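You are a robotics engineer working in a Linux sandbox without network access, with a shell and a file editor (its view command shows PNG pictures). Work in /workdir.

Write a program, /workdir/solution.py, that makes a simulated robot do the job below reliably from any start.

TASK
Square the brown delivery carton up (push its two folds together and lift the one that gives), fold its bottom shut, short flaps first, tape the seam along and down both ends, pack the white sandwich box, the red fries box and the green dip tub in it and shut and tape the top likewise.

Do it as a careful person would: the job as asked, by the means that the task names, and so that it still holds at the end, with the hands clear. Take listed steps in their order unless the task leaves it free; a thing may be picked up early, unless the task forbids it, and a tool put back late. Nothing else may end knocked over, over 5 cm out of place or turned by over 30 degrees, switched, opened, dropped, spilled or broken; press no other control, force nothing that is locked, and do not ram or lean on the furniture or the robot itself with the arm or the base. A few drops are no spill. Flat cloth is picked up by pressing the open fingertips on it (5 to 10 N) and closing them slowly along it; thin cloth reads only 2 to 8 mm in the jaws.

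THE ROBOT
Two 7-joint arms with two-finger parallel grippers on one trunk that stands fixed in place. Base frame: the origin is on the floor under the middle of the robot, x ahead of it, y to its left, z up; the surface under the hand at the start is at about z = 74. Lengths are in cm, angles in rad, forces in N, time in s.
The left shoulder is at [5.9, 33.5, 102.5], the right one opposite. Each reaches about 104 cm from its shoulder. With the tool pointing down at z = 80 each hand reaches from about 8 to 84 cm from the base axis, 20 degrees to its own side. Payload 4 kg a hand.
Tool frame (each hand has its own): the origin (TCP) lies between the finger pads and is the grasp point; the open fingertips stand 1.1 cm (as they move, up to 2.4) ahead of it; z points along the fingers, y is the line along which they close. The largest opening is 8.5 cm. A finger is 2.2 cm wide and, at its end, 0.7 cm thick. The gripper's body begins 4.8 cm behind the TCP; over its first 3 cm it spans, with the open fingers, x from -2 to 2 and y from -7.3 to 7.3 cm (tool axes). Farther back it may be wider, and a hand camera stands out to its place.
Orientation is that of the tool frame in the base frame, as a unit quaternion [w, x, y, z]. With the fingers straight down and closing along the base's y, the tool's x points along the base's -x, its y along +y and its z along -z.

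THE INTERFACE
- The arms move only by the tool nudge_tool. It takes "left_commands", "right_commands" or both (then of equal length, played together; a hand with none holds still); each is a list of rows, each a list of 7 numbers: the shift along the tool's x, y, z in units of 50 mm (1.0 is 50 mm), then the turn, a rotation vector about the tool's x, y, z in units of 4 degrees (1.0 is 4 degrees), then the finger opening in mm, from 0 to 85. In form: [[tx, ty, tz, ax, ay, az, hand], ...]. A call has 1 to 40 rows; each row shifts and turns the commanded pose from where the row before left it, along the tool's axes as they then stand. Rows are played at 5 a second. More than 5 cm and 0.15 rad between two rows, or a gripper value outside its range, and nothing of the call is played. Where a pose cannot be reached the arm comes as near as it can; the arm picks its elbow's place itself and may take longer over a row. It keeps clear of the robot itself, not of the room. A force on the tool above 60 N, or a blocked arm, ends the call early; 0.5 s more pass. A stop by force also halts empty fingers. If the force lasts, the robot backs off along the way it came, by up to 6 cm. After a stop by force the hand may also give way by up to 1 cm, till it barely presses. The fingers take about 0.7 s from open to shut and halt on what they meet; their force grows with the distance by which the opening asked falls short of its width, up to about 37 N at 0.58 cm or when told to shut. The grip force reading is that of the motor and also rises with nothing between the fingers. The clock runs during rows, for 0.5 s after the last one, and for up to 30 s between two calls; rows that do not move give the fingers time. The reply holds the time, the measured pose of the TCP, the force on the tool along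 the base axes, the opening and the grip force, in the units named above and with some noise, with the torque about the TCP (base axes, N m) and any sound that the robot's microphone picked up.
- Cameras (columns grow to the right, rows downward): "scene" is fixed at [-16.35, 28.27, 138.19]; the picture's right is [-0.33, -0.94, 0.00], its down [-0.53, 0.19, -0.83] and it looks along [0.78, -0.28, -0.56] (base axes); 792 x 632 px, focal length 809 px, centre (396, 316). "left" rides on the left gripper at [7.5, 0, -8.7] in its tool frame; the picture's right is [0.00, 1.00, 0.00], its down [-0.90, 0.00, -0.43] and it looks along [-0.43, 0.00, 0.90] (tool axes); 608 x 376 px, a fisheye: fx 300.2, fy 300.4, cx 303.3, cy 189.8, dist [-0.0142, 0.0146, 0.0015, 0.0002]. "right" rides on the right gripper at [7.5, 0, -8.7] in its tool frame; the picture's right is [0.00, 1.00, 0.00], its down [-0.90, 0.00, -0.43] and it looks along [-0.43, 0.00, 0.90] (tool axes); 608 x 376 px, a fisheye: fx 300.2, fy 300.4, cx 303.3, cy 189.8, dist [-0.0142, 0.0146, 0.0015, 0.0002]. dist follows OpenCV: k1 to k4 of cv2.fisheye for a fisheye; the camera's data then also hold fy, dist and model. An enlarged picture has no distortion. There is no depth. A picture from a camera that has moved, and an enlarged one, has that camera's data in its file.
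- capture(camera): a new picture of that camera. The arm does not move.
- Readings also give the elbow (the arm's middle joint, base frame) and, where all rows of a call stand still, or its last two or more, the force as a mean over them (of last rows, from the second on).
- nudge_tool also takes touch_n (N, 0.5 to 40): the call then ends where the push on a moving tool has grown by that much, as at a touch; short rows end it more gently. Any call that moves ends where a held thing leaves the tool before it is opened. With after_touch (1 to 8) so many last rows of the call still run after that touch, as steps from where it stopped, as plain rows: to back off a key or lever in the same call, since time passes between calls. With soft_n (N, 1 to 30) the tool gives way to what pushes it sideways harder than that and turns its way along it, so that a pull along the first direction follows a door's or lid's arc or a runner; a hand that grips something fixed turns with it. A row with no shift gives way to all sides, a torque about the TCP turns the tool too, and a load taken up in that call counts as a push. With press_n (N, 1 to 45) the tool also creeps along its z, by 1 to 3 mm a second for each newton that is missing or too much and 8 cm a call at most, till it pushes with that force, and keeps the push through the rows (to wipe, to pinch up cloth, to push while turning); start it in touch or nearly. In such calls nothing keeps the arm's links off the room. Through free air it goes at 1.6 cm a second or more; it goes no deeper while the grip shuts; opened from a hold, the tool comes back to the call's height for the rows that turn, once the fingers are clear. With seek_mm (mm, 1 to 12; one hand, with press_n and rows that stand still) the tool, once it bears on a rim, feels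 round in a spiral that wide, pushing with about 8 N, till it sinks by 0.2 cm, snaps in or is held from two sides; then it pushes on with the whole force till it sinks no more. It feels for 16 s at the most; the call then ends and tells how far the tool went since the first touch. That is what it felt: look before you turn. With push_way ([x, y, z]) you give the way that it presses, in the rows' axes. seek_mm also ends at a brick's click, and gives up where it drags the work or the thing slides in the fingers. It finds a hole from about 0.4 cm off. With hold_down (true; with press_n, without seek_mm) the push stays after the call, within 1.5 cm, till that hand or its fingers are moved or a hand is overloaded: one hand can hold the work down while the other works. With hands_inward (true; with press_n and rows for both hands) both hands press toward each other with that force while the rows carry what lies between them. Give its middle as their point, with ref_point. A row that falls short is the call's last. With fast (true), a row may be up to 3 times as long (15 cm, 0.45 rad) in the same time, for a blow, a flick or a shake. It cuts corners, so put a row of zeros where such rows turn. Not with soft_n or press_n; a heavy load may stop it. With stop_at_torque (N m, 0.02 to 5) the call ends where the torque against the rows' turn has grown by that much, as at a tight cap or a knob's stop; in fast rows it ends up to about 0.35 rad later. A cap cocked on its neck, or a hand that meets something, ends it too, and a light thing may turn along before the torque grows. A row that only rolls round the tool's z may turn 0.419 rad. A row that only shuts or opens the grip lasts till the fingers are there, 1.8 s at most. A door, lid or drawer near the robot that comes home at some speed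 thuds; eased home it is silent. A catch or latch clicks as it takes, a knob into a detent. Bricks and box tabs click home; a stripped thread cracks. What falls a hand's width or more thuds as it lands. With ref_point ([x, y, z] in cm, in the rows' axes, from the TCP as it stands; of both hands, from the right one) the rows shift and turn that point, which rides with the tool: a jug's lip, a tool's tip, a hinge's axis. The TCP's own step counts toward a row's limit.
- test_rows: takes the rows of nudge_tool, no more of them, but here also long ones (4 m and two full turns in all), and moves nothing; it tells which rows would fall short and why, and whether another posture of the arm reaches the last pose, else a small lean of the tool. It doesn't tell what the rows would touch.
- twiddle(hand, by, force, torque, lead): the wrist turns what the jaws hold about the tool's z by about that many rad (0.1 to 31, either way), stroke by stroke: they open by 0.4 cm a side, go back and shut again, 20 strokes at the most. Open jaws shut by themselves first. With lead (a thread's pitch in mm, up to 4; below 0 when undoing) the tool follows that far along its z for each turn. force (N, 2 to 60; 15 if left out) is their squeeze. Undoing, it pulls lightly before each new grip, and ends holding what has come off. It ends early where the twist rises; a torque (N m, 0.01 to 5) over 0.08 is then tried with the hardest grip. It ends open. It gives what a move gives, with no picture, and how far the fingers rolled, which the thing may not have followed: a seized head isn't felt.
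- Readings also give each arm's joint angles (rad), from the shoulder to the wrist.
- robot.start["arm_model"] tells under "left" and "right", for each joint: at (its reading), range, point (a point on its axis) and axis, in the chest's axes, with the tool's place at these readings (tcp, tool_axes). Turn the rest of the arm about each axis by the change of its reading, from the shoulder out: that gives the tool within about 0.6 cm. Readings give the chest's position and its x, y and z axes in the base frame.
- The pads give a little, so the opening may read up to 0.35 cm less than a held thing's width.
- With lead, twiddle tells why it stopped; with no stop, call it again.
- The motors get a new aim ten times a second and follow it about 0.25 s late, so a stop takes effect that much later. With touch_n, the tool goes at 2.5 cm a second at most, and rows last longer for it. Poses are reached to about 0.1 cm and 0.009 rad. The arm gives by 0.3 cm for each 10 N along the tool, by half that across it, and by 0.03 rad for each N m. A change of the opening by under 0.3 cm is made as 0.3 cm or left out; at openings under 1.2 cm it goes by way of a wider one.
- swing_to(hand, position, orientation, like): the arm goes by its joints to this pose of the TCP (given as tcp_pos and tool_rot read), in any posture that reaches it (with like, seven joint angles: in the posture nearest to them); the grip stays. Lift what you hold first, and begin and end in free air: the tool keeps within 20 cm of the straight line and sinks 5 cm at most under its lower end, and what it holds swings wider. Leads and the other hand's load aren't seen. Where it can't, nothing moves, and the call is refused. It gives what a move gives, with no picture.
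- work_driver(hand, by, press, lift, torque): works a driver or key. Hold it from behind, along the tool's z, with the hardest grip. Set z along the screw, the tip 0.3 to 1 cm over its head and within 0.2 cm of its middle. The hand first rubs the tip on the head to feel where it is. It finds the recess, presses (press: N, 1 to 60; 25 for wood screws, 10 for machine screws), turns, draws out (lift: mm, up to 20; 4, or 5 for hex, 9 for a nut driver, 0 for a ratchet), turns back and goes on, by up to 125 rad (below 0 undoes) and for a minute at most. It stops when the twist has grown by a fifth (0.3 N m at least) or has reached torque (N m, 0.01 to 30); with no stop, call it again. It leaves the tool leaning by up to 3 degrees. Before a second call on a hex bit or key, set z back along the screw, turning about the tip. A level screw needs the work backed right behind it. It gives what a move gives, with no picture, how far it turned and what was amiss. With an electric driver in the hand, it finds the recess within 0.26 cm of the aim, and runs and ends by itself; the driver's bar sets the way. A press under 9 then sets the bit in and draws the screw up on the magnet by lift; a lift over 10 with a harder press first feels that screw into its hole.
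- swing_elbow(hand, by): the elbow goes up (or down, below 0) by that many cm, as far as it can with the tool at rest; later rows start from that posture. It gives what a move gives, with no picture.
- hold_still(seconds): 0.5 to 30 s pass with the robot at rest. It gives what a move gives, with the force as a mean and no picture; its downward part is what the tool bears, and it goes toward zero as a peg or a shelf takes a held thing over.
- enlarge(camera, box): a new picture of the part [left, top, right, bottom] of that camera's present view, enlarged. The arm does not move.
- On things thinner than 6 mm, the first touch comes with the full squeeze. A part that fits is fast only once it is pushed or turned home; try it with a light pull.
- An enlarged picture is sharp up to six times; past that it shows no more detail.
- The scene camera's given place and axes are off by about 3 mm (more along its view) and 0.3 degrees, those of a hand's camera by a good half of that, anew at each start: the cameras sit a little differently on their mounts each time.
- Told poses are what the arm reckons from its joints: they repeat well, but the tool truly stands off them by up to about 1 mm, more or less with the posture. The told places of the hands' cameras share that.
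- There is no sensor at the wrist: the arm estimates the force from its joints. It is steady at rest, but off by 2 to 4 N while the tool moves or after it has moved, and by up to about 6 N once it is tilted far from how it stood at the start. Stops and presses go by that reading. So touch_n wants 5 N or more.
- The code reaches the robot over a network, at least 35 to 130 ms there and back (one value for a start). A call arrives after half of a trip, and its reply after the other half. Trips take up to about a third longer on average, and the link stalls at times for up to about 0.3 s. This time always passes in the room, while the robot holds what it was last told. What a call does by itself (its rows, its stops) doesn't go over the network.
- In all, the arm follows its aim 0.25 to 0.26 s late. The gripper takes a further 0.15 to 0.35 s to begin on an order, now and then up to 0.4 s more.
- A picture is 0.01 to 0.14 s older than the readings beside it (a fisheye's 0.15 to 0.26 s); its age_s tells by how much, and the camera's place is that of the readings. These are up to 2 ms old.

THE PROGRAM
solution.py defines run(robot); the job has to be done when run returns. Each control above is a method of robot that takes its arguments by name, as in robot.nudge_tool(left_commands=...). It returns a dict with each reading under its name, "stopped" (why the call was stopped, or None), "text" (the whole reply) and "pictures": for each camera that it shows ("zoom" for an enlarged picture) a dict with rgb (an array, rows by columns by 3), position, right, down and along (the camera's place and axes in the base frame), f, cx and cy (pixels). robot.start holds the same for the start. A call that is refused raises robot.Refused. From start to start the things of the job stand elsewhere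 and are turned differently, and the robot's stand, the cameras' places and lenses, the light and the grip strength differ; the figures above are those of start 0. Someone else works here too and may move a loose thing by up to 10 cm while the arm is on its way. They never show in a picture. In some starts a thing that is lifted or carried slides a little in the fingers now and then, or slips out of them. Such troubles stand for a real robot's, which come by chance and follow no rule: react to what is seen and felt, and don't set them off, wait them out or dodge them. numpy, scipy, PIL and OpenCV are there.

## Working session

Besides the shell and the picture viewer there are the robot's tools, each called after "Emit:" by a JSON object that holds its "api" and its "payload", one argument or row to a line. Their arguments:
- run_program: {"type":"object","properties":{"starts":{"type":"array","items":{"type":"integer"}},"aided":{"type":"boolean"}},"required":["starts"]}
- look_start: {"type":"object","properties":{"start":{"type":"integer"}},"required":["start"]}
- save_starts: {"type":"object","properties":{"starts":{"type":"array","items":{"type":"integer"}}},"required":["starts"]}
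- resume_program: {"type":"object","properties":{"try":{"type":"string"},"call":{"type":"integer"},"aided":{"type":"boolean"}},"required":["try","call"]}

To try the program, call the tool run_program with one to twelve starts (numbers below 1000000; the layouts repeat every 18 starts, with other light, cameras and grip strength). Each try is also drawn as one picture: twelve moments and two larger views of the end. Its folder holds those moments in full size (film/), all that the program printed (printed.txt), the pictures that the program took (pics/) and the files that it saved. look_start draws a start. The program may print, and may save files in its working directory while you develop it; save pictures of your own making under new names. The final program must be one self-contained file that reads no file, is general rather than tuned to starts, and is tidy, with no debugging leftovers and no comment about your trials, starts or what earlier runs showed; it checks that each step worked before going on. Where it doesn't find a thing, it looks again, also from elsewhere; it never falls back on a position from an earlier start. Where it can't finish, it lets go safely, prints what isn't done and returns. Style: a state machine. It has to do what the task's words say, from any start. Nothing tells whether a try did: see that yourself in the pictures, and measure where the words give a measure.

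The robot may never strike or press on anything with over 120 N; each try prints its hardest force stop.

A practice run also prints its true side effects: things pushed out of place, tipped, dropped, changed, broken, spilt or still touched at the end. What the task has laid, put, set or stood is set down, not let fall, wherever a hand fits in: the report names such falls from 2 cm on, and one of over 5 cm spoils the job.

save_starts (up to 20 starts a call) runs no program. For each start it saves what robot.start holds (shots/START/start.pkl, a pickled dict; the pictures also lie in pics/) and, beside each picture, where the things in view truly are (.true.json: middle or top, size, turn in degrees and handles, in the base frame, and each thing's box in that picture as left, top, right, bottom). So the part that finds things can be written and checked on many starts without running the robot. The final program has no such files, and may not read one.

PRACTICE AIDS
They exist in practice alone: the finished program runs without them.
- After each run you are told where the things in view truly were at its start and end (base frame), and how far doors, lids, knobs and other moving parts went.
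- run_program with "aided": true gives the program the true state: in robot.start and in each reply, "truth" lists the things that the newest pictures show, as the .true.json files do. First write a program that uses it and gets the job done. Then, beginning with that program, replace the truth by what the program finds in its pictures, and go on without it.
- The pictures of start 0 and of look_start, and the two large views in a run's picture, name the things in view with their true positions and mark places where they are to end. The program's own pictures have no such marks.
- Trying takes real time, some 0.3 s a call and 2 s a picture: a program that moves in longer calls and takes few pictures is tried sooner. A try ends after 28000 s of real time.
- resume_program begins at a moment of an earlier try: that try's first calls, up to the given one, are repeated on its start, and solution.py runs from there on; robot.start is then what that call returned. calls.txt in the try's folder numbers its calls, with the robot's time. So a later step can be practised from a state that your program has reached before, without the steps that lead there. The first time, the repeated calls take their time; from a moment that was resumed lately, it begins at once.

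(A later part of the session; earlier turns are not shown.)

```bash
cd /workdir && sed -n 401,720p src/50_job.py
```

```text
        if not 0.1 < arms.width('left') < 0.9:
            raise Trouble(f'the fingers missed the {name} flap')
        if side < 0:
            self.lead(step=1.5, hold=2, right=holder)
        self.lead(left=flap(range(rest + 5, 46, 5)))
        if side < 0:
            self.lead(step=2, right=[holder[0], holder[0].moved(12 * X)])
        self.lead(left=flap(range(50, 76, 5)))
        arms.wait(8)
        self.lead(left=flap(range(70, 39, -5)))
        arms.set_fingers('left', 30)
        self.lead(hold=1, left=flap([40], 40, 7))
        if not self.looks_like(self.shape._replace(**{name: 38}), self.shape._replace(**{name: 5})):
            raise Trouble(f'the {name} flap has sprung back')
        return self.fold_long if self.shape.far < 30 else self.fetch_gun

    # -------------------------------------------------------------------------------------- taping

    def fetch_gun(self):
        arms = self.arms

        def way(gun):
            skew = gun_skew(gun)
            grip = (gun @ gun_grip(skew)).opened(55 + 0.4 * abs(skew))
            upright = [self.box @ taping(x, self.deck + z, lean) @ gun_grip() for x, lean, z in self.COURSE]
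            lifted = within_reach('right', grip.moved(3 * Z), LADEN)
            return {'right': [grip.moved(7 * Z), grip] + upending(lifted, upright[0], self.room) + upright}

        if not self.rolled:
            arms.travel(left=[self.box @ pose for pose in holding(self.deck)])
        self.gun = self.close_in(GUN, self.gun, self.eyes.gun, way)
        self.gun_home = self.gun_home or self.gun
        self.take_handle(way(self.gun)['right'][1])
        arms.carrying['right'], arms.held['right'] = GUN, gun_grip()
        arms.move(step=0.7, right=[within_reach('right', arms.aim['right'].moved(lift * Z), LADEN) for lift in (1, 3)])
        return self.return_gun if self.rolled else self.tape

    def lower(self, hand, tool, name):
        """Bring a hand down beside or round a thing, feeling for anything in its way."""
        if self.arms.move(step=0.5, hold=1, touch=7, **{hand: [over(tool, 5), tool]}):
            raise Trouble(f'the fingers do not get down beside the {name}')

    def take_handle(self, tool):
        self.lower('right', tool, GUN)
        self.arms.set_fingers('right', 0)
        if abs(self.arms.width('right') - HANDLE) > 0.25:
            self.arms.set_fingers('right', 70)
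            raise Trouble('the fingers missed the handle')

    def fallen_gun(self, guess):
        seen = self.eyes.fallen_gun(guess)
        return seen if seen and self.room(seen.p[None])[0] > 1 and self.bench.edge.local(seen.p)[1] > -1 else None

    def locate_gun(self):
        """See how the gun lies. One that has fallen may have to be tipped over, slid, turned round or turned over."""
        gun = self.gun = self.look_around(GUN, self.gun, self.fallen_gun, ['right'])
        if on_edge(gun):
            handy = gun.point(GUN_GRIP)[2] > TABLE + 12 and self.box.local(gun.p)[0] > 16 and not taking(gun, self.room)
            return self.lift_gun if handy else self.push_gun
        turn = gun_turn(gun, self.room, self.bench.edge)
        return self.slide_gun if turn is None else self.push_gun if turn else self.overturn_gun if face_down(gun) else self.fetch_gun

    def lift_gun(self):
        """Take a gun that stands on its nose by the handle, to lay it back in its place."""
        def way(gun):
            grip = (gun @ gun_grip(gun_skew(gun))).opened(70)
            return {'right': [over(grip, 5).moved(-7 * grip.R[:, 2]), grip]}

        self.gun = self.close_in(GUN, self.gun, self.fallen_gun, way)
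        self.take_handle(way(self.gun)['right'][1])
        self.arms.carrying['right'], self.arms.held['right'] = GUN, gun_grip()
        self.arms.shift(step=0.7, right=2 * Z + 2 * self.box.R[:, 0])
        return self.return_gun

    def slide_gun(self):
        self.gun = self.slide(GUN, self.gun, ['right'], lambda place: gun_turn(place, self.room, self.bench.edge) is not None)
        return self.locate_gun

    def push_gun(self):
        """Tip the gun over, or push it round till its handle points toward the hand."""
        gun, room, edge = self.gun, self.room, self.bench.edge
        way = toppling(gun, room, edge) if on_edge(gun) else turning(gun, gun_turn(gun, room, edge), room)
        if not way:
            raise Trouble('the tape gun stands where no hand gets at it')
        self.stand_by('right')
        self.arms.travel(right=[within_reach('right', way[0].moved(9 * Z), REACH), *way])
        self.lower('right', way[0], GUN)
        self.arms.move(step=0.5, hold=2, touch=15, right=way)
        self.rise('right', height=18)
        return self.locate_gun

    def overturn_gun(self):
        """Stand the gun on its nose by a grip that lets it swivel, roll it half round and lay it on its back."""
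        def way(gun):
            up, down = overturning(gun)
            return {'right': [up[0].moved(9 * Z).opened(55), *up, *down]}

        arms = self.arms
        self.gun = self.close_in(GUN, self.gun, self.eyes.overturned_gun, way)
        up, down = overturning(self.gun)
        self.take_handle(up[0])
        arms.set_fingers('right', 10 * HANDLE - 3)
        arms.move(step=1, turn=6, right=up + down[:1])
        arms.move(step=0.5, hold=1, touch=15, right=down)
        self.release('right')
        self.rise('right', height=14)
        return self.locate_gun

    def gun_upright(self):
        return self.arms.carrying['right'] == GUN and (self.arms.aim['right'] @ self.arms.held['right'].inverse()).R[2, 2] < 0.5

    def roller(self, *spots):
        """The tool's poses for spots of the gun's roller: its x, the gun's lean, its height over the carton's top."""
        return [taping(x, self.deck + z, lean) @ self.arms.held['right'] for x, lean, z in spots]

    def tape(self):
        """Hold the long flaps shut and roll the tape up the right end, along the seam and down the left end."""
        arms, deck = self.arms, self.deck
        arms.move(right=upending(arms.aim['right'], self.box @ self.roller(self.COURSE[0])[0], self.room))
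        self.find_carton(left=holding(deck))
        self.lead(step=2, left=[on_long_flaps(deck, 12), on_long_flaps(deck, 7)])
        self.lead(step=1, left=on_long_flaps(deck, 0))
        self.lead(step=0.4, hold=3, left=on_long_flaps(deck, -2.2))

        self.lead(step=1.5, hold=2, right=self.roller((19, -32, -TAIL), (15.5, -32, -TAIL)))
        roller = Roller(self, vec(14.5, -32, -TAIL), -X)
        roller.roll(*[(0, 0, TAIL / 2 - 0.1)] * 2)
        roller.lift((1.5, 7, 0.4), (1.5, 22, 2.8), to=(11.4, 8, 2.6))
        roller = Roller(self, vec(11.4, 8, 2), -Z)
        roller.roll(*[(-2.8, 0, 0)] * 3)
        self.lead(step=0.7, left=on_long_flaps(deck, 2, 85))
        self.lead(left=[on_long_flaps(deck, 3, 0).moved(-3 * X), beside_seam(deck, 3)])
        self.lead(step=0.5, hold=3, left=[beside_seam(deck, 0), beside_seam(deck, -1.5)])
        roller.roll(*[(-3, 4, 0)] * 5)
        roller.lift((-0.4, 2, 1.3), (-3, 12, 1.1), to=(-15.2, 58, -1))
        roller = Roller(self, vec(-14.5, 58, -1), X)
        roller.roll(*[(0, 0, 0.5 - TAIL / 2)] * 2)
        self.cut_tape(roller.spot)

        self.shape, self.rolled = Shape(self.shape.turns, short=90, near=90, far=90), True
        self.lead(step=1, left=beside_seam(deck, 4))
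        self.lead(left=beside_seam(deck, 8).moved(-10 * X))
        return self.return_gun

    def cut_tape(self, spot):
        """Lean the blade onto the tape, then take the gun back over the carton."""
        for lean in (49, 45, 41, 37, 33):
            self.lead(turn=2, hold=2, right=self.roller((spot[0], lean, spot[2])))
            if self.arms.heard.endswith('snap'):
                break
        self.lead(step=0.7, right=self.roller((-16.5, lean, spot[2])))
        self.lead(right=self.roller((-17, 24, 4), (20, 0, 5)))

    def return_gun(self):
        arms = self.arms
        self.gun = gun_rest(self.gun_home)
        if self.gun_upright():
            lifted = within_reach('right', (self.gun @ gun_grip()).moved(4 * Z), LADEN)
            arms.move(right=upending(lifted, self.box @ self.roller(self.COURSE[0])[0], self.room)[::-1])
        self.set_down('right', self.gun, 4)
        if not self.eyes.gun(self.gun):
            raise Trouble('the tape gun is not lying in its place')
        return self.inspect

    def inspect(self):
        """See that the flaps are shut and that the tape runs along the seam and down both ends."""
        self.watch()
        turns = self.shape.turns
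        shut = self.looks_like(Shape(turns, short=90, near=90, far=90), Shape(turns, short=77, near=38, far=38))
        self.rolled = False
        if not shut or not self.eyes.taped(self.box, self.deck):
            raise Trouble('the tape does not cover the seam and both ends')
        self.taped.add(turns)
        if turns == UPRIGHT:
            return self.finish
        far = not all(self.grip('right', name, {name: place}, packing=True) for name, place in self.food.items())
        self.work = self.bench.work_place(UPRIGHT, self.food, far)
        return self.turn

    # ------------------------------------------------------------------------------------- packing

    def grip(self, hand, name, food, packing=False):
        return choose_grip(hand, name, food, self.box, self.room, packing)

    def pack(self):
        """Choose how to go on with the next piece of food: it may first have to be passed on, or slid to where it can be."""
        name = next(iter(self.food))
        self.put_back()
        self.put_right()
        if self.grip('right', name, self.food, packing=True):
            return self.put_in
        return self.pass_on if any(self.grip(hand, name, self.food) for hand in HANDS) else self.slide_food

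    def put_in(self):
        arms, name = self.arms, next(iter(self.food))
        self.pick('right', name, 22, lambda held: self.box @ berths(name, held, self.packed)[0], packing=True)
        lowered, final = (berth @ arms.held['right'] for berth in berths(name, arms.held['right'], self.packed))
        self.find_carton(right=[lowered.moved(21 * Z), lowered])
        self.lead(step=1.5, right=[lowered.moved(21 * Z), lowered.moved(7 * Z)])
        if not self.lead(step=0.5, touch=8, right=lowered.moved(0.5 * Z)):
            self.lead(step=0.4, hold=2, right=[final.moved(0.5 * Z), final])
        place = arms.pose('right') @ arms.held['right'].inverse()
        if place.p[2] - TABLE + SIZE[name][2] > self.deck - 0.5:
            raise Trouble(f'the {name} does not go in')
        self.release('right')
        self.food[name] = Pose.on_table(*place.p[:2], place.yaw, place.p[2] - TABLE)
        arms.move(step=2, hold=1, right=arms.aim['right'].moved((TABLE + 22 - place.p[2]) * Z))
        return self.locate_food

    def locate_food(self):
        """See whether the piece of food that was held last lies in the carton, or where else."""
        name = next(iter(self.food))
        guess, find = self.food[name], lambda place: self.eyes.food(name, place)
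        hand = min(HANDS, key=lambda hand: self.arms.pose(hand).gap(guess)[0])
        self.box = self.eyes.carton(self.box, self.shape) or self.box
        seen = self.food[name] = find(guess) or self.look_around(name, guess, find, [hand])
        if outside(self.box.local(seen.p), HALF_LENGTH, HALF_WIDTH) < -1.5:
            self.packed[name] = self.box.inverse() @ self.food.pop(name)
        elif self.bench.off_board(seen.p) < 0:
            self.food[name] = Pose.on_table(*seen.p[:2], seen.yaw, BOARD)
        return self.pack if self.food else self.fold_short

    def pass_on(self):
        """Take a piece of food by any grip and set it down beside the carton."""
        name = next(iter(self.food))
        hand = 'left' if self.grip('left', name, self.food) else 'right'
        lift = 8 if self.box.local(self.food[name].p)[0] < -HALF_LENGTH else 22

        def spot(held):
            turns = range(0, 360, 15 if name == TUB else 180)
            return min((self.bench.spot(self.box) @ Pose(0 * X, rot(Z, turn)) for turn in turns),
                       key=lambda place: awkwardness(hand, place @ held, self.box))

        self.pick(hand, name, lift, spot)
        place = spot(self.arms.held[hand])
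        self.set_down(hand, place, lift - 1)
        self.food[name] = place
        return self.pack

    def slide_food(self):
        name = next(iter(self.food))
        self.food[name] = self.slide(name, self.food[name], HANDS,
                                     lambda place: any(self.grip(hand, name, {**self.food, name: place}) for hand in HANDS))
        return self.locate_food

    def pick(self, hand, name, lift, goal, packing=False):
        """Take a piece of food and lift it, in a posture that suits the place to which a grip takes it."""
        arms = self.arms

        def grip(place):
            self.food[name] = place
            choice = self.grip(hand, name, self.food, packing)
            if not choice:
                raise Trouble(f'the {hand} hand has no grip on the {name} where it lies')
            return choice

        def way(place):
            turned, held = grip(place)
            aloft = [within_reach(hand, (end @ held).moved(lift * Z)) for end in (turned, goal(held))]
            return {hand: [over(turned @ held, 8).opened(78), turned @ held, *aloft, goal(held) @ held]}

        self.stand_by(hand)
        place = self.close_in(name, self.food[name], lambda guess: self.eyes.food(name, guess), way)
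        self.food.update({other: self.eyes.food(other, guess) or guess for other, guess in self.food.items() if other != name})
        self.food[name], held = grip(place)
        tool = self.food[name] @ held
        arms.travel(**{hand: [over(tool, 5), *way(self.food[name])[hand][1:]]})
        self.lower(hand, tool, name)
        if not arms.grasp(hand, SIZE[name][1], 5):
            arms.set_fingers(hand, 78)
            raise Trouble(f'the fingers missed the {name}')
        arms.carrying[hand], arms.held[hand] = name, held
        arms.shift(step=0.7, **{hand: 2 * Z})
        self.rise(hand, height=tool.p[2] - TABLE + lift)

    def set_down(self, hand, place, height=7):
        """Put what a hand carries at the place and lift the hand off it."""
        arms = self.arms
        tool, reach = place @ arms.held[hand], LADEN if arms.carrying[hand] == GUN else REACH
        arms.travel(**{hand: [within_reach(hand, tool.moved(height * Z), reach), tool]})
        arms.move(step=1.2, **{hand: within_reach(hand, tool.moved(3 * Z), reach)})
        arms.move(step=0.5, hold=2, touch=12, **{hand: [tool.moved(0.8 * Z), tool.moved(0.4 * Z), tool]})
        self.release(hand)
        tool = arms.aim[hand]
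        arms.move(step=1.5, hold=1, **{hand: [over(tool, 3), within_reach(hand, over(tool, 7), REACH)]})

    def put_back(self):
        """Set down what the hands hold where it came from."""
        for hand, thing in self.arms.carrying.items():
            if thing:
                self.set_down(hand, gun_rest(self.gun_home) if thing == GUN else self.food[thing])

    def release(self, hand):
        self.arms.carrying[hand] = None
        self.arms.set_fingers(hand, max(50, 10 * self.arms.width(hand) + 8))

    # -------------------------------------------------------------------------------------- ending

    def finish(self):
        self.arms.travel(**{hand: parked(hand) for hand in HANDS})
        print('The carton is packed and taped.')

    def give_up(self):
        """Set down what the hands hold and tell what is left to do."""
        steps = {'squaring the carton': self.work, 'taping its bottom': BOTTOM_UP in self.taped,
                 'packing it': self.bench and not self.food, 'taping its top': UPRIGHT in self.taped}
        print('Not done: ' + (', '.join(step for step, done in steps.items() if not done) or 'tidying up'))
        self.put_back()


def run(robot):
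    job = Job(robot)
    job.run(job.survey)
```

```bash
cd /workdir && Q=1 W=260 ./rl.sh 041_start254 184 196; cat rl.sh; ls runs/041_start254 | head -30; grep -n "def gun_balls\|def thing_balls\|def hand_balls\|GUN_GRIP\|GUN_END\|ROLLER =\|^HANDLE\|GUN_HEIGHT" src/10_geometry.py src/20_arms.py src/30_eyes.py
```

```text
[187] 443s fetch_gun:430 |l p(-5.5 0.1 32.6) e(61.8 -0.2 -3.2) F(2 0 -0) w8.01/0 q(-0.1 0.7 -0.9 1.3 0.3 0.8 0.4)
[188] 449s close_in:146<fetch_gun:431 |r p(33.6 4.8 9.9) e(15.7 10.1 -26.2) F(0 1 0) w7.10/0 q(-0.5 1.3 -0.7 0.6 -0.1 1.0 -1.8)
   see gun  (84.0 -27.5) 95 err(0.4 0.4) 0.9 (0.77 0.88 30155.60) 4.0s
[192] 457s lower:440<take_handle:444 |r p(34.3 6.3 6.2) e(0.7 1.5 -3.7) F(1 -0 -1) w7.10/0 q(-0.4 1.5 -0.7 0.2 -0.1 1.2 -1.8) STOP stopped in row 11 (right hand): the force on the tool changed by as much as was asked; the commanded pose now lies on the row's l
!! fetch_gun: the fingers do not get down beside the tape gun
[193] 458s back_off:138<recover:81 |r p(34.2 6.3 6.3) e(-0.1 0.0 0.0) F(1 -0 -1) w8.12/0 q(-0.4 1.5 -0.7 0.3 -0.1 1.2 -1.8)
[194] 460s back_off:139<recover:81 |r p(35.0 4.7 9.0) e(0.7 -1.6 2.8) F(1 1 1) w8.12/0 q(-0.4 1.4 -0.7 0.3 -0.1 1.2 -1.8)
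[195] 463s rise:127<back_off:140 |l p(-5.5 0.0 33.0) e(-0.0 -0.0 0.3) F(2 1 -0) w8.01/0 q(-0.1 0.7 -0.9 1.3 0.3 0.8 0.4) |r p(28.6 -1.2 32.9) e(-6.5 -5.9 23.9) F(-0 1 0) w8.12/0 q(-0.5 1.0 -0.7 0.7 -0.1 1.3 -2.0)
>> locate_gun at call 195
[196] 468s look_around:158<locate_gun:456 |r p(17.7 -4.9 35.9) e(-11.2 -3.7 3.0) F(0 1 1) w8.50/0 q(-0.3 0.6 -0.8 1.2 0.7 1.0 -0.5)
   see fallen (85.4 -31.2 77.0) 92 face (0.0 0.0 1.0) true [85.6, -31.3, 76.9] 94.0 tilt 0 False
LIES (85.6 -31.3 76.9) tilt 0 local(29 7) edge 14 far 80 off 92 stale turn 0
>> fetch_gun at call 199
#!/bin/bash
# rl.sh RUN_startN fromCall toCall : compact log by call numbers
awk -v a=$2 -v b=$3 '/^\[/{n=substr($1,2)+0} n>=a&&n<=b' runs/$1/log.txt | sed -E "${Q:+s/XXXX//;#}s/ q\([^)]*\)//g; s/ like\([^)]*\)//; s/close_in:[0-9]*<//; s/ e\(-?0\.[01] -?0\.[01] -?0\.[01]\)//g; s/ w8\.5[0-9]\/0//g; s/ p\([^)]*\)( e\([^)]*\))?( F[^)]*\) ROL)/\1\2/; s/ M\([^)]*\)//; s/'hardest press[^']*'//; s/ \[\]//; s/heard: //; s/ t90//; s/hand out of reach, approached as far as the arm can/OOR/; ${F:+s/XXXX//;#}s/=>.* d\(/ d(/" | cut -c1-${W:-200}
calls.txt
film
film.png
log.txt
look_0003_likeliest.pkl
look_0003_survey.pkl
look_0010_carton.pkl
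look_0027_likeliest.pkl
look_0035_carton.pkl
look_0044_likeliest.pkl
look_0053_carton.pkl
look_0065_likeliest.pkl
look_0071_carton.pkl
look_0084_likeliest.pkl
look_0093_carton.pkl
look_0104_likeliest.pkl
look_0112_gun.pkl
look_0126_fallen.pkl
look_0130_fallen.pkl
look_0142_gun.pkl
look_0150_likeliest.pkl
look_0163_gun.pkl
look_0176_fallen.pkl
look_0186_fallen.pkl
look_0191_gun.pkl
look_0199_fallen.pkl
look_0204_gun.pkl
look_0212_fallen.pkl
look_0217_gun.pkl
look_0225_fallen.pkl
src/10_geometry.py:38:GUN_HEIGHT, HANDLE = 3.0, 2.2
src/10_geometry.py:39:GUN_GRIP, GUN_END = np.array([-9.3, -2.8, 0.0]), np.array([-16.5, -2.8, 0.0])
src/10_geometry.py:40:ROLLER = np.array([10.5, -6.0, 0.0])
src/20_arms.py:14:def hand_balls(width):
src/20_arms.py:30:def thing_balls(name):
src/30_eyes.py:51:STANCES = [Pose(GUN_HEIGHT * Z, np.eye(3)),
src/30_eyes.py:275:        found[GUN] = self.find(MODELS[GUN], middle + GUN_HEIGHT * Z, 70, np.arange(-80, 120, 10), 1.2)
src/30_eyes.py:347:        return seen and seen @ Pose(0 * X, rot(X, 180)) @ Pose(-GUN_END, np.eye(3))
```

```bash
cd /workdir && cat src/10_geometry.py
```

```text
"""Square a flat carton, tape its bottom, turn it over, pack it and tape its top.

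Lengths are in cm, angles in degrees, finger openings in mm. The carton's own axes are x along its
length (to the robot's right), y away from the robot and z up from the table.
"""
import re
from collections import Counter, namedtuple
from functools import lru_cache
from itertools import count, product

import cv2
import numpy as np
from scipy.spatial.transform import Rotation

X, Y, Z = np.eye(3)
HANDS = ('left', 'right')
SIDE = {'left': -1, 'right': 1}
SHOULDER = {'left': np.array([5.9, 33.5, 102.5]), 'right': np.array([5.9, -33.5, 102.5])}
TABLE = 74.0
WRIST = 31.0                    # from the TCP back to the wrist's centre
FOLDED, REACH = 27.0, 70.0      # least and most from the shoulder to the wrist's centre
LADEN = 66.0                    # the most at which the arm lifts the tape gun

HALF_LENGTH, HALF_WIDTH = 12.4, 8.9     # the carton, outside
HALF_WALL, FLAP = 5.05, 8.5
MIDDLE = (8.9, 13.6, 8.9, 5.3)  # height of the walls' middle after 0 to 3 quarter turns
LYING, BOTTOM_UP, ON_ITS_SIDE, UPRIGHT = range(4)
FLOOR = 0.8                     # of the carton, inside
BOARD = 1.2                     # thickness of the board under the food
FLAT = 2                        # angle between the walls of the flat carton

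CARTON, GUN, SANDWICH, FRIES, TUB = 'carton', 'tape gun', 'sandwich box', 'fries box', 'dip tub'
SIZE = {SANDWICH: (13.5, 5.6, 4.3), FRIES: (10.5, 5.4, 4.0), TUB: (5.2, 5.2, 3.8)}
# Berths in the carton, best first: x when lowered and when let go. The fries box shoves the sandwich box aside.
STOWAGE = {SANDWICH: [(-4.2, -4.2)], FRIES: [(4.2, -0.3), (-4.2, -4.2)], TUB: [(6.8, 6.8)]}

# The tape gun as it lies: origin at the roll's middle, x from the handle to the nose, z up.
GUN_HEIGHT, HANDLE = 3.0, 2.2
GUN_GRIP, GUN_END = np.array([-9.3, -2.8, 0.0]), np.array([-16.5, -2.8, 0.0])
ROLLER = np.array([10.5, -6.0, 0.0])
TAIL = 4.6                      # how far the roller goes down the carton's ends


# The carton's quarter turns, the angle between its walls, and how far its upper flaps are folded in.
Shape = namedtuple('Shape', 'turns shear short near far', defaults=[90, 0, 0, 0])


class Trouble(Exception):
    """A step did not work."""


class Slip(Trouble):
    """A thing has left the fingers."""

    def __init__(self, thing, place):
        super().__init__(f'the {thing} slipped out of the fingers')
        self.thing, self.place = thing, place


class OutOfReach(Trouble):
    """An arm fell short of its way."""


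# ---------------------------------------------------------------------------------------- geometry

def vec(x, y, z):
    return np.array([x, y, z], float)


def unit(v):
    return v / np.linalg.norm(v)


def cos_sin(angle):
    return np.cos(np.radians(angle)), np.sin(np.radians(angle))


def heading(v):
    return np.degrees(np.arctan2(v[1], v[0]))


def wrap(angle, period=360):
    return (angle + period / 2) % period - period / 2


def rot(axis, angle):
    return Rotation.from_rotvec(unit(axis) * np.radians(angle)).as_matrix()


def turn_between(first, second):
    """Rotation vector (rad), in the axes of the first orientation, that leads to the second."""
    return Rotation.from_matrix(first.T @ second).as_rotvec()


def aimed(along, camera):
    """Tool axes with the fingers along one direction and the camera toward another."""
    z = unit(along)
    x = unit(camera - (camera @ z) * z)
    return np.column_stack([x, np.cross(z, x), z])


def excess(value):
    return np.maximum(value, 0)


def outside(points, half_x, half_y):
    """Distance of points, given in a rectangle's axes, from its outline; below 0 inside."""
    dx, dy = np.abs(points[..., 0]) - half_x, np.abs(points[..., 1]) - half_y
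    return np.hypot(excess(dx), excess(dy)) + np.minimum(np.maximum(dx, dy), 0)


class Pose(namedtuple('Pose', 'p R grip', defaults=[None])):
    """A place and axes, with the finger opening if they are a tool's."""

    @staticmethod
    def on_table(x, y, yaw, height=0.0):
        return Pose(vec(x, y, TABLE + height), rot(Z, yaw))

    @property
    def yaw(self):
        return heading(self.R[:, 0])

    @property
    def wrist(self):
        return self.p - WRIST * self.R[:, 2]

    def __matmul__(self, other):
        return Pose(self.point(other.p), self.R @ other.R, other.grip)

    def inverse(self):
        return Pose(-self.R.T @ self.p, self.R.T)

    def point(self, local):
        return self.p + np.asarray(local) @ self.R.T

    def local(self, point):
        return (point - self.p) @ self.R

    def moved(self, shift):
        return self._replace(p=self.p + shift)

    def opened(self, grip):
        return self._replace(grip=grip)

    def toward(self, other, share):
        turn = Rotation.from_rotvec(share * turn_between(self.R, other.R)).as_matrix()
        return Pose(self.p + share * (other.p - self.p), self.R @ turn, other.grip)

    def gap(self, other):
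        """Distance and angle to another pose."""
        return np.linalg.norm(other.p - self.p), np.degrees(np.linalg.norm(turn_between(self.R, other.R)))


def stretch(hand, pose):
    return np.linalg.norm(pose.wrist - SHOULDER[hand])


def within_reach(hand, pose, reach=REACH - 3):
    """The pose, drawn level toward the shoulder or away from it as far as the arm needs."""
    arm = pose.wrist - SHOULDER[hand]
    level = np.hypot(arm[0], arm[1])
    least, most = np.sqrt(np.maximum(np.array([FOLDED, reach]) ** 2 - arm[2] ** 2, [100, 900]))
    return pose.moved((np.clip(level, least, most) / level - 1) * vec(arm[0], arm[1], 0))
```

```bash
cd /workdir && cat src/20_arms.py
```

```text
# -------------------------------------------------------------------------------------------- arms

def chain(*links):
    """Rows of centre and radius of the balls that cover rods, each given by its ends and its radius."""
    return np.array([[*centre, radius] for a, b, radius in links
                     for centre in np.linspace(a, b, 2 + int(1.3 * np.linalg.norm(b - a) / radius))])


def placed(balls, pose):
    return np.column_stack([pose.point(balls[:, :3]), balls[:, 3]])


@lru_cache(None)
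def hand_balls(width):
    """The hand up to the wrist, in the tool's axes."""
    links = [(-WRIST * Z, -12 * Z, 5.0), (vec(-3, 0, -10), vec(8, 0, -10), 3.0), (vec(5.5, -3, -16), vec(5.5, 3, -16), 3.2)]
    for side in (-1, 1):
        pad, knuckle = vec(0, side * (width / 2 + 0.6), -2), vec(0, side * (4.2 + 0.175 * width), -6)
        links += [(pad + 3.4 * Z, pad, 1.5), (pad - Z, knuckle, 2.2), (knuckle, -9 * Z, 2.6), (pad - Z, -8 * Z, 2.0)]
    return chain(*links)


def forearm_balls(hand, tool):
    """The forearm that goes with a pose of the tool; it rises toward the elbow as far as the arm is bent."""
    arm = SHOULDER[hand] - tool.wrist
    return chain((tool.wrist, tool.wrist + 0.4 * arm + 0.35 * np.sqrt(excess(73 ** 2 - arm @ arm)) * Z, 5.0))


@lru_cache(None)
def thing_balls(name):
    """A thing that is carried, in its own axes."""
    if name == GUN:
        return chain((vec(-18, -2.8, 0), vec(-6, -2.8, 0), 2.5), (0 * X, 0.1 * X, 7.0), (vec(6, -3, 0), ROLLER, 4.0))
    length, width, height = SIZE[name]
    end = vec(max(length / 2 - 2, 0.1), 0, 0)
    return chain((height / 2 * Z - end, height / 2 * Z + end, 4.0))


class Linkage:
    """The joints of one arm, after the model that the robot gives. It takes many postures at once."""

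    ELBOW_IN = {'left': -0.7, 'right': 0.4}     # the left elbow leaves room for the arm with the tape gun

    def __init__(self, start, hand):
        model = {key: np.array(value, float) for key, value in start['arm_model'][hand].items()}
        chest = Pose(np.array(start['chest position'], float), np.array(start['chest axes'], float).T)
        self.hand, self.rest, self.ends = hand, model['at'], model['range'][:, 1] - 0.02
        self.points, self.axes = chest.point(model['point']), model['axis'] @ chest.R.T
        self.tool = chest @ Pose(model['tcp'], Rotation.from_matrix(model['tool_axes'].T).as_matrix())

    def forward(self, joints):
        """The tool's places and axes, and a point on and the way of each joint's axis."""
        place, frame, points, axes = np.zeros((len(joints), 3)), np.tile(np.eye(3), (len(joints), 1, 1)), [], []
        for point, axis, angles in zip(self.points, self.axes, (joints - self.rest).T):
            points.append(place + frame @ point)
            axes.append(frame @ axis)
            frame = frame @ Rotation.from_rotvec(np.outer(angles, axis)).as_matrix()
            place = points[-1] - frame @ point
        return place + frame @ self.tool.p, frame @ self.tool.R, np.stack(points, 1), np.stack(axes, 1)

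    def poses(self, joints):
        return [Pose(*pair) for pair in zip(*self.forward(joints)[:2])]

    def approach(self, joints, goal, rounds):
        """The nearest postures that reach the goal, and by how much they miss it."""
        for _ in range(rounds):
            place, frame, points, axes = self.forward(joints)
            miss = np.hstack([(goal.p - place) / 30, Rotation.from_matrix(goal.R @ frame.swapaxes(1, 2)).as_rotvec()])
            rates = np.dstack([np.cross(axes, place[:, None] - points) / 30, axes])
            step = (rates @ np.linalg.solve(rates.swapaxes(1, 2) @ rates + 0.002 * np.eye(6), miss[..., None]))[..., 0]
            joints = np.clip(joints + step / np.maximum(2.5 * np.abs(step).max(1, keepdims=True), 1), -self.ends, self.ends)
        return joints, np.linalg.norm(miss, axis=1)

    def strain(self, joints, way):
        """How badly the postures suit a way: joints near their ends, a straight wrist, an elbow turned in."""
        worst = np.zeros(len(joints))
        for goal in way:
            joints, miss = self.approach(joints, goal, 3)
            tight = excess(np.array([0.6, 0.3, 0.6, 0.1, 0.7, 0.3, 0.6]) - self.ends + np.abs(joints)).sum(1)
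            elbow = excess(joints[:, 2] - self.ELBOW_IN[self.hand]) + excess(-1.3 - joints[:, 2]) + 2 * excess(joints[:, 1] - 1.3)
            straight = excess(0.35 - np.abs(joints[:, 5]))
            worst = np.maximum(worst, 60 * excess(miss - 0.005) + 4 * tight + 1.5 * elbow + 5 * straight)
        return worst

    def best_posture(self, now, way):
        """The posture at the start of a way that suits it best, and its strain."""
        bearing = SIDE[self.hand] * np.radians(heading(way[0].wrist - SHOULDER[self.hand]))
        seeds = [[bearing + 0.6 * elbow, 0.7, elbow, 1.6, roll, bend, spin] for elbow, roll, bend, spin in
                 product((-1.2, -0.6, 0, 0.6, 1.2), (-1, 1), (-0.9, 0.9), (-2, 0, 2))]
        joints, miss = self.approach(np.array([now, *seeds]), way[0], 25)
        joints = joints[(miss < miss.min() + 0.004)]
        strain = self.strain(joints, way) + 10 * excess(-joints[:, 3])
        best = np.argmin(strain + 0.06 * np.abs(joints - now).max(1))
        return joints[best], strain[best]

    def legs(self, start, end):
        """Postures that cut a swing into pieces in which the tool goes fairly straight."""
        places = self.forward(np.linspace(start, end, 9))[0]
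        bow = np.linalg.norm(places - np.linspace(places[0], places[-1], 9), axis=1).max()
        if bow < 14 and places[:, 2].min() > places[[0, -1], 2].min() - 3:
            return [end]
        return self.legs(start, (start + end) / 2) + self.legs((start + end) / 2, end)


def in_steps(starts, ways, step, turn):
    """The hands' ways as rows of poses, the same number for each hand."""
    rows, last = [], starts
    for index in range(max(map(len, ways.values()))):
        goals = {hand: way[min(index, len(way) - 1)] for hand, way in ways.items()}
        goals = {hand: goal.opened(last[hand].grip) if goal.grip is None else goal for hand, goal in goals.items()}
        need = max(max(np.array(last[hand].gap(goal)) / (step, turn)) for hand, goal in goals.items())
        parts = max(1, int(np.ceil(need - 1e-6)))
        rows += [{hand: last[hand].toward(goal, k / parts) for hand, goal in goals.items()} for k in range(1, parts + 1)]
        last = goals
    return rows


def listed(way):
    return [way] if isinstance(way, Pose) else list(way)


class Arms:
    """Moves the hands through absolute poses and keeps the newest readings."""

    def __init__(self, robot, clearance):
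        self.robot, self.clearance = robot, clearance
        self.reading = robot.start
        self.linkage = {hand: Linkage(robot.start, hand) for hand in HANDS}
        self.aim = {hand: self.pose(hand).opened(min(85.0, 10 * self.width(hand))) for hand in HANDS}
        self.carrying = dict.fromkeys(HANDS)
        self.held = dict.fromkeys(HANDS)    # the tool, in the axes of the thing that it carries
        self.heard = ''

    def pose(self, hand):
        w, x, y, z = self.reading[hand + '_tool_rot']
        return Pose(np.array(self.reading[hand + '_tcp_pos'], float), Rotation.from_quat([x, y, z, w]).as_matrix())

    def joints(self, hand):
        return np.array(self.reading[hand + '_joint angles'], float)

    def force(self, hand):
        return np.array(self.reading[hand + '_ft_force'], float)

    def width(self, hand):
        return self.reading[hand + '_width']

    def lag(self, hand):
        """How far a load keeps the tool from its aim."""
        return self.pose(hand).p - self.aim[hand].p

    def spread(self, box):
        """How far the carton keeps the hands apart."""
        return (self.lag('right') - self.lag('left')) @ box.R[:, 0]

    def squeeze(self, box):
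        """The mean force with which the hands push the carton's ends together."""
        return (self.force('right') - self.force('left')) @ box.R[:, 0] / 2

    def balls(self, hand):
        """Rows of centre and radius of balls that cover an arm."""
        tool, elbow = self.pose(hand), np.array(self.reading[hand + '_elbow'])
        return np.vstack([chain((SHOULDER[hand], elbow, 6.5), (elbow, tool.wrist, 6.0)), placed(hand_balls(self.width(hand)), tool)])

    def load(self, hand):
        """The same for what a hand carries, in the tool's axes."""
        return placed(thing_balls(self.carrying[hand]), self.held[hand].inverse()) if self.carrying[hand] else np.zeros((0, 4))

    def settle(self, *hands):
        """Take the measured poses for the aims."""
        for hand in hands:
            self.aim[hand] = self.pose(hand).opened(self.aim[hand].grip)

    def wait(self, seconds):
        self.reading = self.robot.hold_still(seconds=seconds)

    def move(self, step=3.0, turn=8.0, hold=0, touch=None, **ways):
        """Lead hands through a pose or a list of poses each. Tells whether a touch of the given force ended it."""
        rows = in_steps(self.aim, {hand: listed(way) for hand, way in ways.items()}, step, turn)
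        rows += rows[-1:] * hold
        self.heard = ''
        while rows:
            if any(self.aim[hand].gap(goal)[0] > 4.9 or self.aim[hand].gap(goal)[1] > 8.5 for hand, goal in rows[0].items()):
                rows[:1] = in_steps(self.aim, {hand: [goal] for hand, goal in rows[0].items()}, step, turn)
            played, stop = self._play(rows[:40], **({'touch_n': touch} if touch else {}))
            if stop and 'as was asked' in stop:
                return True
            if stop and 'left the tool' not in stop:
                raise Trouble(f'an arm was stopped: {stop}')
            self._check_loads(stop)
            for hand, goal in rows[played - 1].items():
                distance, angle = self.aim[hand].gap(goal)
                if not stop and (distance > 1.5 or angle > 6):
                    raise OutOfReach(f'the {hand} arm does not get there')
            rows = rows[played:]
        return False

    def shift(self, step=3.0, **shifts):
        self.move(step=step, **{hand: self.aim[hand].moved(shift) for hand, shift in shifts.items()})

    def set_fingers(self, hand, opening):
        self.move(hold=3, **{hand: self.aim[hand].opened(opening)})

    def grasp(self, hand, width, squeeze):
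        """Shut the fingers on a thing of about that width, by some mm more than it lets them. Tells if it is there."""
        for _ in range(5):
            self.set_fingers(hand, max(0, 10 * width - squeeze))
            width = self.width(hand)
            if self.gripping(hand):
                return True
        return False

    def gripping(self, hand):
        return self.width(hand) > max(1.0, self.aim[hand].grip / 10 + 0.2)

    def travel(self, **ways):
        """Go through free air to the first pose of each way, into a posture that suits the rest of it."""
        arcs, swings = {}, {}
        for hand, way in ways.items():
            way, linkage, now = listed(way), self.linkage[hand], self.joints(hand)
            arc = self._arc(hand, way[0])
            strain = linkage.strain(now[None], self._dense(hand, self.aim[hand], arc + way[1:]))[0]
            posture, least = linkage.best_posture(now, self._dense(hand, way[0], way)) if strain > 0.5 else (None, 0)
            if strain < least + (3 if self.carrying[hand] else 0.7):
                arcs[hand] = arc
            else:
                swings[hand] = posture
        try:
            if arcs:
                self.move(step=4.0, hold=2, **arcs)
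        except OutOfReach:
            for hand in arcs:
                way = listed(ways[hand])
                swings[hand] = self.linkage[hand].best_posture(self.joints(hand), self._dense(hand, way[0], way))[0]
        for hand, posture in swings.items():
            self._swing(hand, posture, listed(ways[hand])[0])
        self.settle(*ways)
        if any(np.linalg.norm(self.force(hand)) > 22 for hand in ways):
            raise Trouble('a hand has met something on its way')

    @staticmethod
    def _dense(hand, start, way):
        return [row[hand] for row in in_steps({hand: start}, {hand: way}, 5.0, 12.0)]

    def _risk(self, hand, poses):
        """How near a hand and its load come to the things and to the other arm at these poses."""
        own, other = np.vstack([hand_balls(self.width(hand)), self.load(hand)]), HANDS[hand == 'left']
        balls = np.vstack([placed(own, pose) for pose in poses])
        others = np.vstack([self.balls(other), placed(self.load(other), self.pose(other))])
        apart = (np.linalg.norm(balls[:, None, :3] - others[:, :3], axis=2) - others[:, 3]).min(1)
        room = np.minimum(self.clearance(balls[:, :3]), apart) - balls[:, 3]
        return np.mean(excess(2.5 - room.reshape(len(poses), -1).min(1)) ** 2)

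    def _arc(self, hand, goal):
        """The way to the goal, bowed up or toward the shoulder as far as the things in between need."""
        start, shares = self.aim[hand], np.linspace(0, 1, 13)[1:]
        inward = unit((SHOULDER[hand] - (start.p + goal.p) / 2) * vec(1, 1, 0))
        bows = [(up, back) for up, back in product((0, 4, 9, 16), (0, 6, 14)) if up + back < 2 * max(start.gap(goal))] or [(0, 0)]

        def arc(up, back):
            way = [start.toward(goal, share).moved(min(1, 4 * share, 4 - 4 * share) * (up * Z + back * inward)) for share in shares]
            return [within_reach(hand, pose, REACH - 1) for pose in way[:-1]] + [goal]

        return arc(*min(bows, key=lambda bow: self._risk(hand, arc(*bow)) + 0.01 * sum(bow)))

    def _swing(self, hand, posture, goal):
        """Go by the joints, with the arm raised or turned aside as far as the things in between need."""
        linkage, now = self.linkage[hand], self.joints(hand)

        def corners(aside, up):
            detour = np.array([aside, -up, 0, 0, 0, 0, 0])
            return [now, now + detour + 0.1 * (posture - now), posture + detour - 0.1 * (posture - now), posture]

        def risk(detour):
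            path = np.vstack([np.linspace(a, b, 12) for a, b in zip(corners(*detour), corners(*detour)[1:])])
            return self._risk(hand, linkage.poses(path)) + 0.3 * np.abs(detour).sum() + 9 * excess(np.abs(path) - linkage.ends - 0.02).max()

        detour = min(product((0, -0.25, 0.25, -0.5), (0, 0.15, 0.3, 0.5)), key=risk)
        stations = corners(*detour) if any(detour) else [now, posture]
        legs = [leg for a, b in zip(stations, stations[1:]) for leg in linkage.legs(a, b)]
        for joints, tool in zip(legs, linkage.poses(np.array(legs))[:-1] + [goal]):
            self._leg(hand, joints, tool)
        self.move(hold=2, **{hand: self.aim[hand].opened(goal.grip)})

    def _leg(self, hand, joints, tool):
        """One swing, in halves if the robot finds no way."""
        x, y, z, w = Rotation.from_matrix(tool.R).as_quat()
        try:
            self.reading = self.robot.swing_to(hand=hand, position=tool.p.tolist(), orientation=[w, x, y, z], like=joints.tolist())
        except self.robot.Refused:
            middle = (self.joints(hand) + joints) / 2
            if np.abs(middle - joints).max() < 0.1:
                raise
            self._leg(hand, middle, self.linkage[hand].poses(middle[None])[0])
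            self._leg(hand, joints, tool)
            return
        self.settle(hand)
        self._check_loads(self.reading['stopped'])
        if self.pose(hand).gap(tool)[0] > 1.5:
            raise OutOfReach(f'the {hand} arm does not get there')

    def _check_loads(self, stop):
        for hand, thing in self.carrying.items():
            if thing and (not self.gripping(hand) or stop and 'left the tool' in stop and hand in stop):
                self.carrying[hand] = None
                raise Slip(thing, self.pose(hand) @ self.held[hand].inverse())

    def _play(self, rows, **order):
        """One call. Tells how many rows were played, and why it was stopped."""
        for hand in rows[0]:
            commands = order[hand + '_commands'] = []
            for last, pose in zip([self.aim[hand]] + [row[hand] for row in rows], (row[hand] for row in rows)):
                turn = turn_between(last.R, pose.R) / np.radians(4)
                commands.append([*map(float, (*last.local(pose.p) / 5, *turn, pose.grip))])
        self.reading = self.robot.nudge_tool(**order)
        text, stop = self.reading['text'], self.reading['stopped']
        self.heard += ' '.join(line for line in text.splitlines() if line.startswith('heard'))
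        short = dict(re.findall(r'(left|right) hand out of reach.*?row (\d+)', text))
        played = min(map(int, [*short.values(), *re.findall(r'row (\d+)', stop or '')[:1], len(rows)]))
        self.aim.update(rows[played - 1])
        self.settle(*short)
        if stop:
            self.settle(*(HANDS if 'measured one' in stop else rows[0]))
        return played, stop
```

```bash
cd /workdir && cat build.sh dry3.sh; ls dev tmp | head -150; cat dev/exp20.py
```

```text
#!/bin/bash
# build.sh            -> final solution.py
# build.sh stub|log [extra.py] [025_start4:123 ...] [stop=inspect,pack] -> with dev hook (resumable at these state entries)
cd /workdir
python3 - "$@" <<'P'
import sys,glob,json,pickle
a=sys.argv[1:]
parts=[open(f).read().rstrip('\n') for f in sorted(glob.glob('src/*.py'))]
s='\n\n\n'.join(parts)+'\n'
if a:
    am=pickle.load(open('shots/0/start.pkl','rb'))['arm_model']; res={}
    for x in a[1:]:
        if ':' in x:
            run,n=x.split(':'); T={l.split()[0]:float(l.split()[1]) for l in open(f'runs/{run}/calls.txt') if l[0].isdigit()}
            res[T[n]]=json.load(open(f'runs/{run}/states.json'))[n]
    stop=[y for x in a if x.startswith('stop=') for y in x[5:].split(',')]
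    s+=f"STUB={a[0]=='stub'}\nRESUME={res}\nSTOP_AT={stop}\nARM_MODEL={am}\n"+open('dev/hook.py').read()
    for f in a[1:]:
        if f.endswith('.py'): s+=open(f).read()
open('solution.py','w').write(s); compile(s,'solution.py','exec'); print(len(s.splitlines()),'lines')
P
#!/bin/bash
cd /workdir; cat src/*.py > tmp/t_dry$$.py; echo 'import os' >> tmp/t_dry$$.py; cat dev/v0.py dev/dry3.py >> tmp/t_dry$$.py; OMP_NUM_THREADS=1 python3 tmp/t_dry$$.py "$@"; rm tmp/t_dry$$.py
dev:
dry.py
dry2.py
dry3.py
ed.py
edges.json
exp1.py
exp10.py
exp11.py
exp12.py
exp13.py
exp14.py
exp15.py
exp16.py
exp17.py
exp18.py
exp19.py
exp2.py
exp20.py
exp3.py
exp4.py
exp5.py
exp6.py
exp7.py
exp8.py
exp9.py
hook.py
k1.py
k10.py
k2.py
k3.py
k4.py
k5.py
k6.py
k7.py
k8.py
k9.py
layouts.json
lib.py
p1.py
util.py
v0.py
v1.py
v10.py
v11.py
v12.py
v13.py
v14.py
v15.py
v16.py
v17.py
v18.py
v19.py
v1b.py
v2.py
v20.py
v21.py
v22.py
v23.py
v24.py
v25.py
v26.py
v27.py
v28.py
v29.py
v3.py
v30.py
v31.py
v32.py
v33.py
v34.py
v35.py
v36.py
v37.py
v38.py
v39.py
v4.py
v40.py
v41.py
v42.py
v43.py
v44.py
v45.py
v46.py
v47.py
v48.py
v49.py
v5.py
v50.py
v6.py
v7.py
v8.py
v9.py
x1.py
x2.py

tmp:
a.txt
a0.txt
a1.txt
all0.png
all1.png
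all2.png
b.txt
d0.txt
d1.txt
d2.txt
e.py
e1.py
e2.py
e3.py
guns.json
lay.py
m.png
m2.png
o1.txt
sand.pkl
solution_038.py
src_023
src_028
src_029
src_031
src_034
src_037
src_038
t.py
t2.py
t_v1.py
t_v10.py
t_v11.py
t_v12.py
t_v13.py
t_v14.py
t_v15.py
t_v16.py
t_v17.py
t_v18.py
t_v19.py
t_v1b.py
t_v2.py
t_v20.py
t_v21.py
t_v22.py
t_v23.py
t_v24.py
t_v25.py
t_v26.py
t_v27.py
t_v28.py
t_v29.py

# drop the gun at several moments, get it back, then tape
DROPS = []; Job.STEPS = 200
_tape = Job.tape
def tape(self):
    arms = self.arms
    if not DROPS:
        rng = np.random.default_rng(int(abs(self.robot.start['right_tcp_pos'][0]) * 100))
        DROPS.extend([None, int(rng.choice([8, 9])), 4, int(rng.choice([6, 7]))])
    if DROPS[-1] is None or arms.reading['time_s'] > 680: return _tape(self)
    self.setbacks.clear()
    k = DROPS.pop()
    way = upending(arms.aim['right'], self.box @ self.roller(self.COURSE[0])[0], self.room)
    way += [self.box @ p for p in self.roller((19, -32, -TAIL), (20, 0, 5))]
    arms.move(right=way[:k + 1])
    place = arms.pose('right') @ arms.held['right'].inverse()
    self.release('right'); arms.wait(1)
    log(f'DROP {k} hub{f3(place.p)} local{f3(self.box.local(place.p))} edge {self.bench.edge.local(place.p)[1]:.0f}')
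    raise Slip(GUN, place)
_locate = Job.locate_gun
def locate_gun(self):
    try: return _locate(self)
    finally:
        t = self.robot.truth.get(TN[GUN]); c = np.array(t['centre'])
        log(f"LIES {f3(c)} tilt {t['tilt']} local{f3(self.box.local(c)[:2], 0)} edge {self.bench.edge.local(c)[1]:.0f} far {np.linalg.norm((c - SHOULDER['right'])[:2]):.0f} off {wrap(t['yaw'] - heading(c - SHOULDER['right'])):.0f} {'' if TN[GUN] in self.robot.fresh else 'stale'} turn {gun_turn(self.gun, self.room, self.bench.edge)}")
        if self.arms.reading['time_s'] > 950 or self.setbacks['locate_gun', 1, 3] > 1: raise SystemExit
_inspect = Job.inspect
def inspect(self):
    nxt = _inspect(self); log('TAPED'); raise SystemExit
Job.tape, Job.locate_gun, Job.inspect = tape, locate_gun, inspect
_run = run
def run(robot):
    try: _run(robot)
    except SystemExit: pass
```

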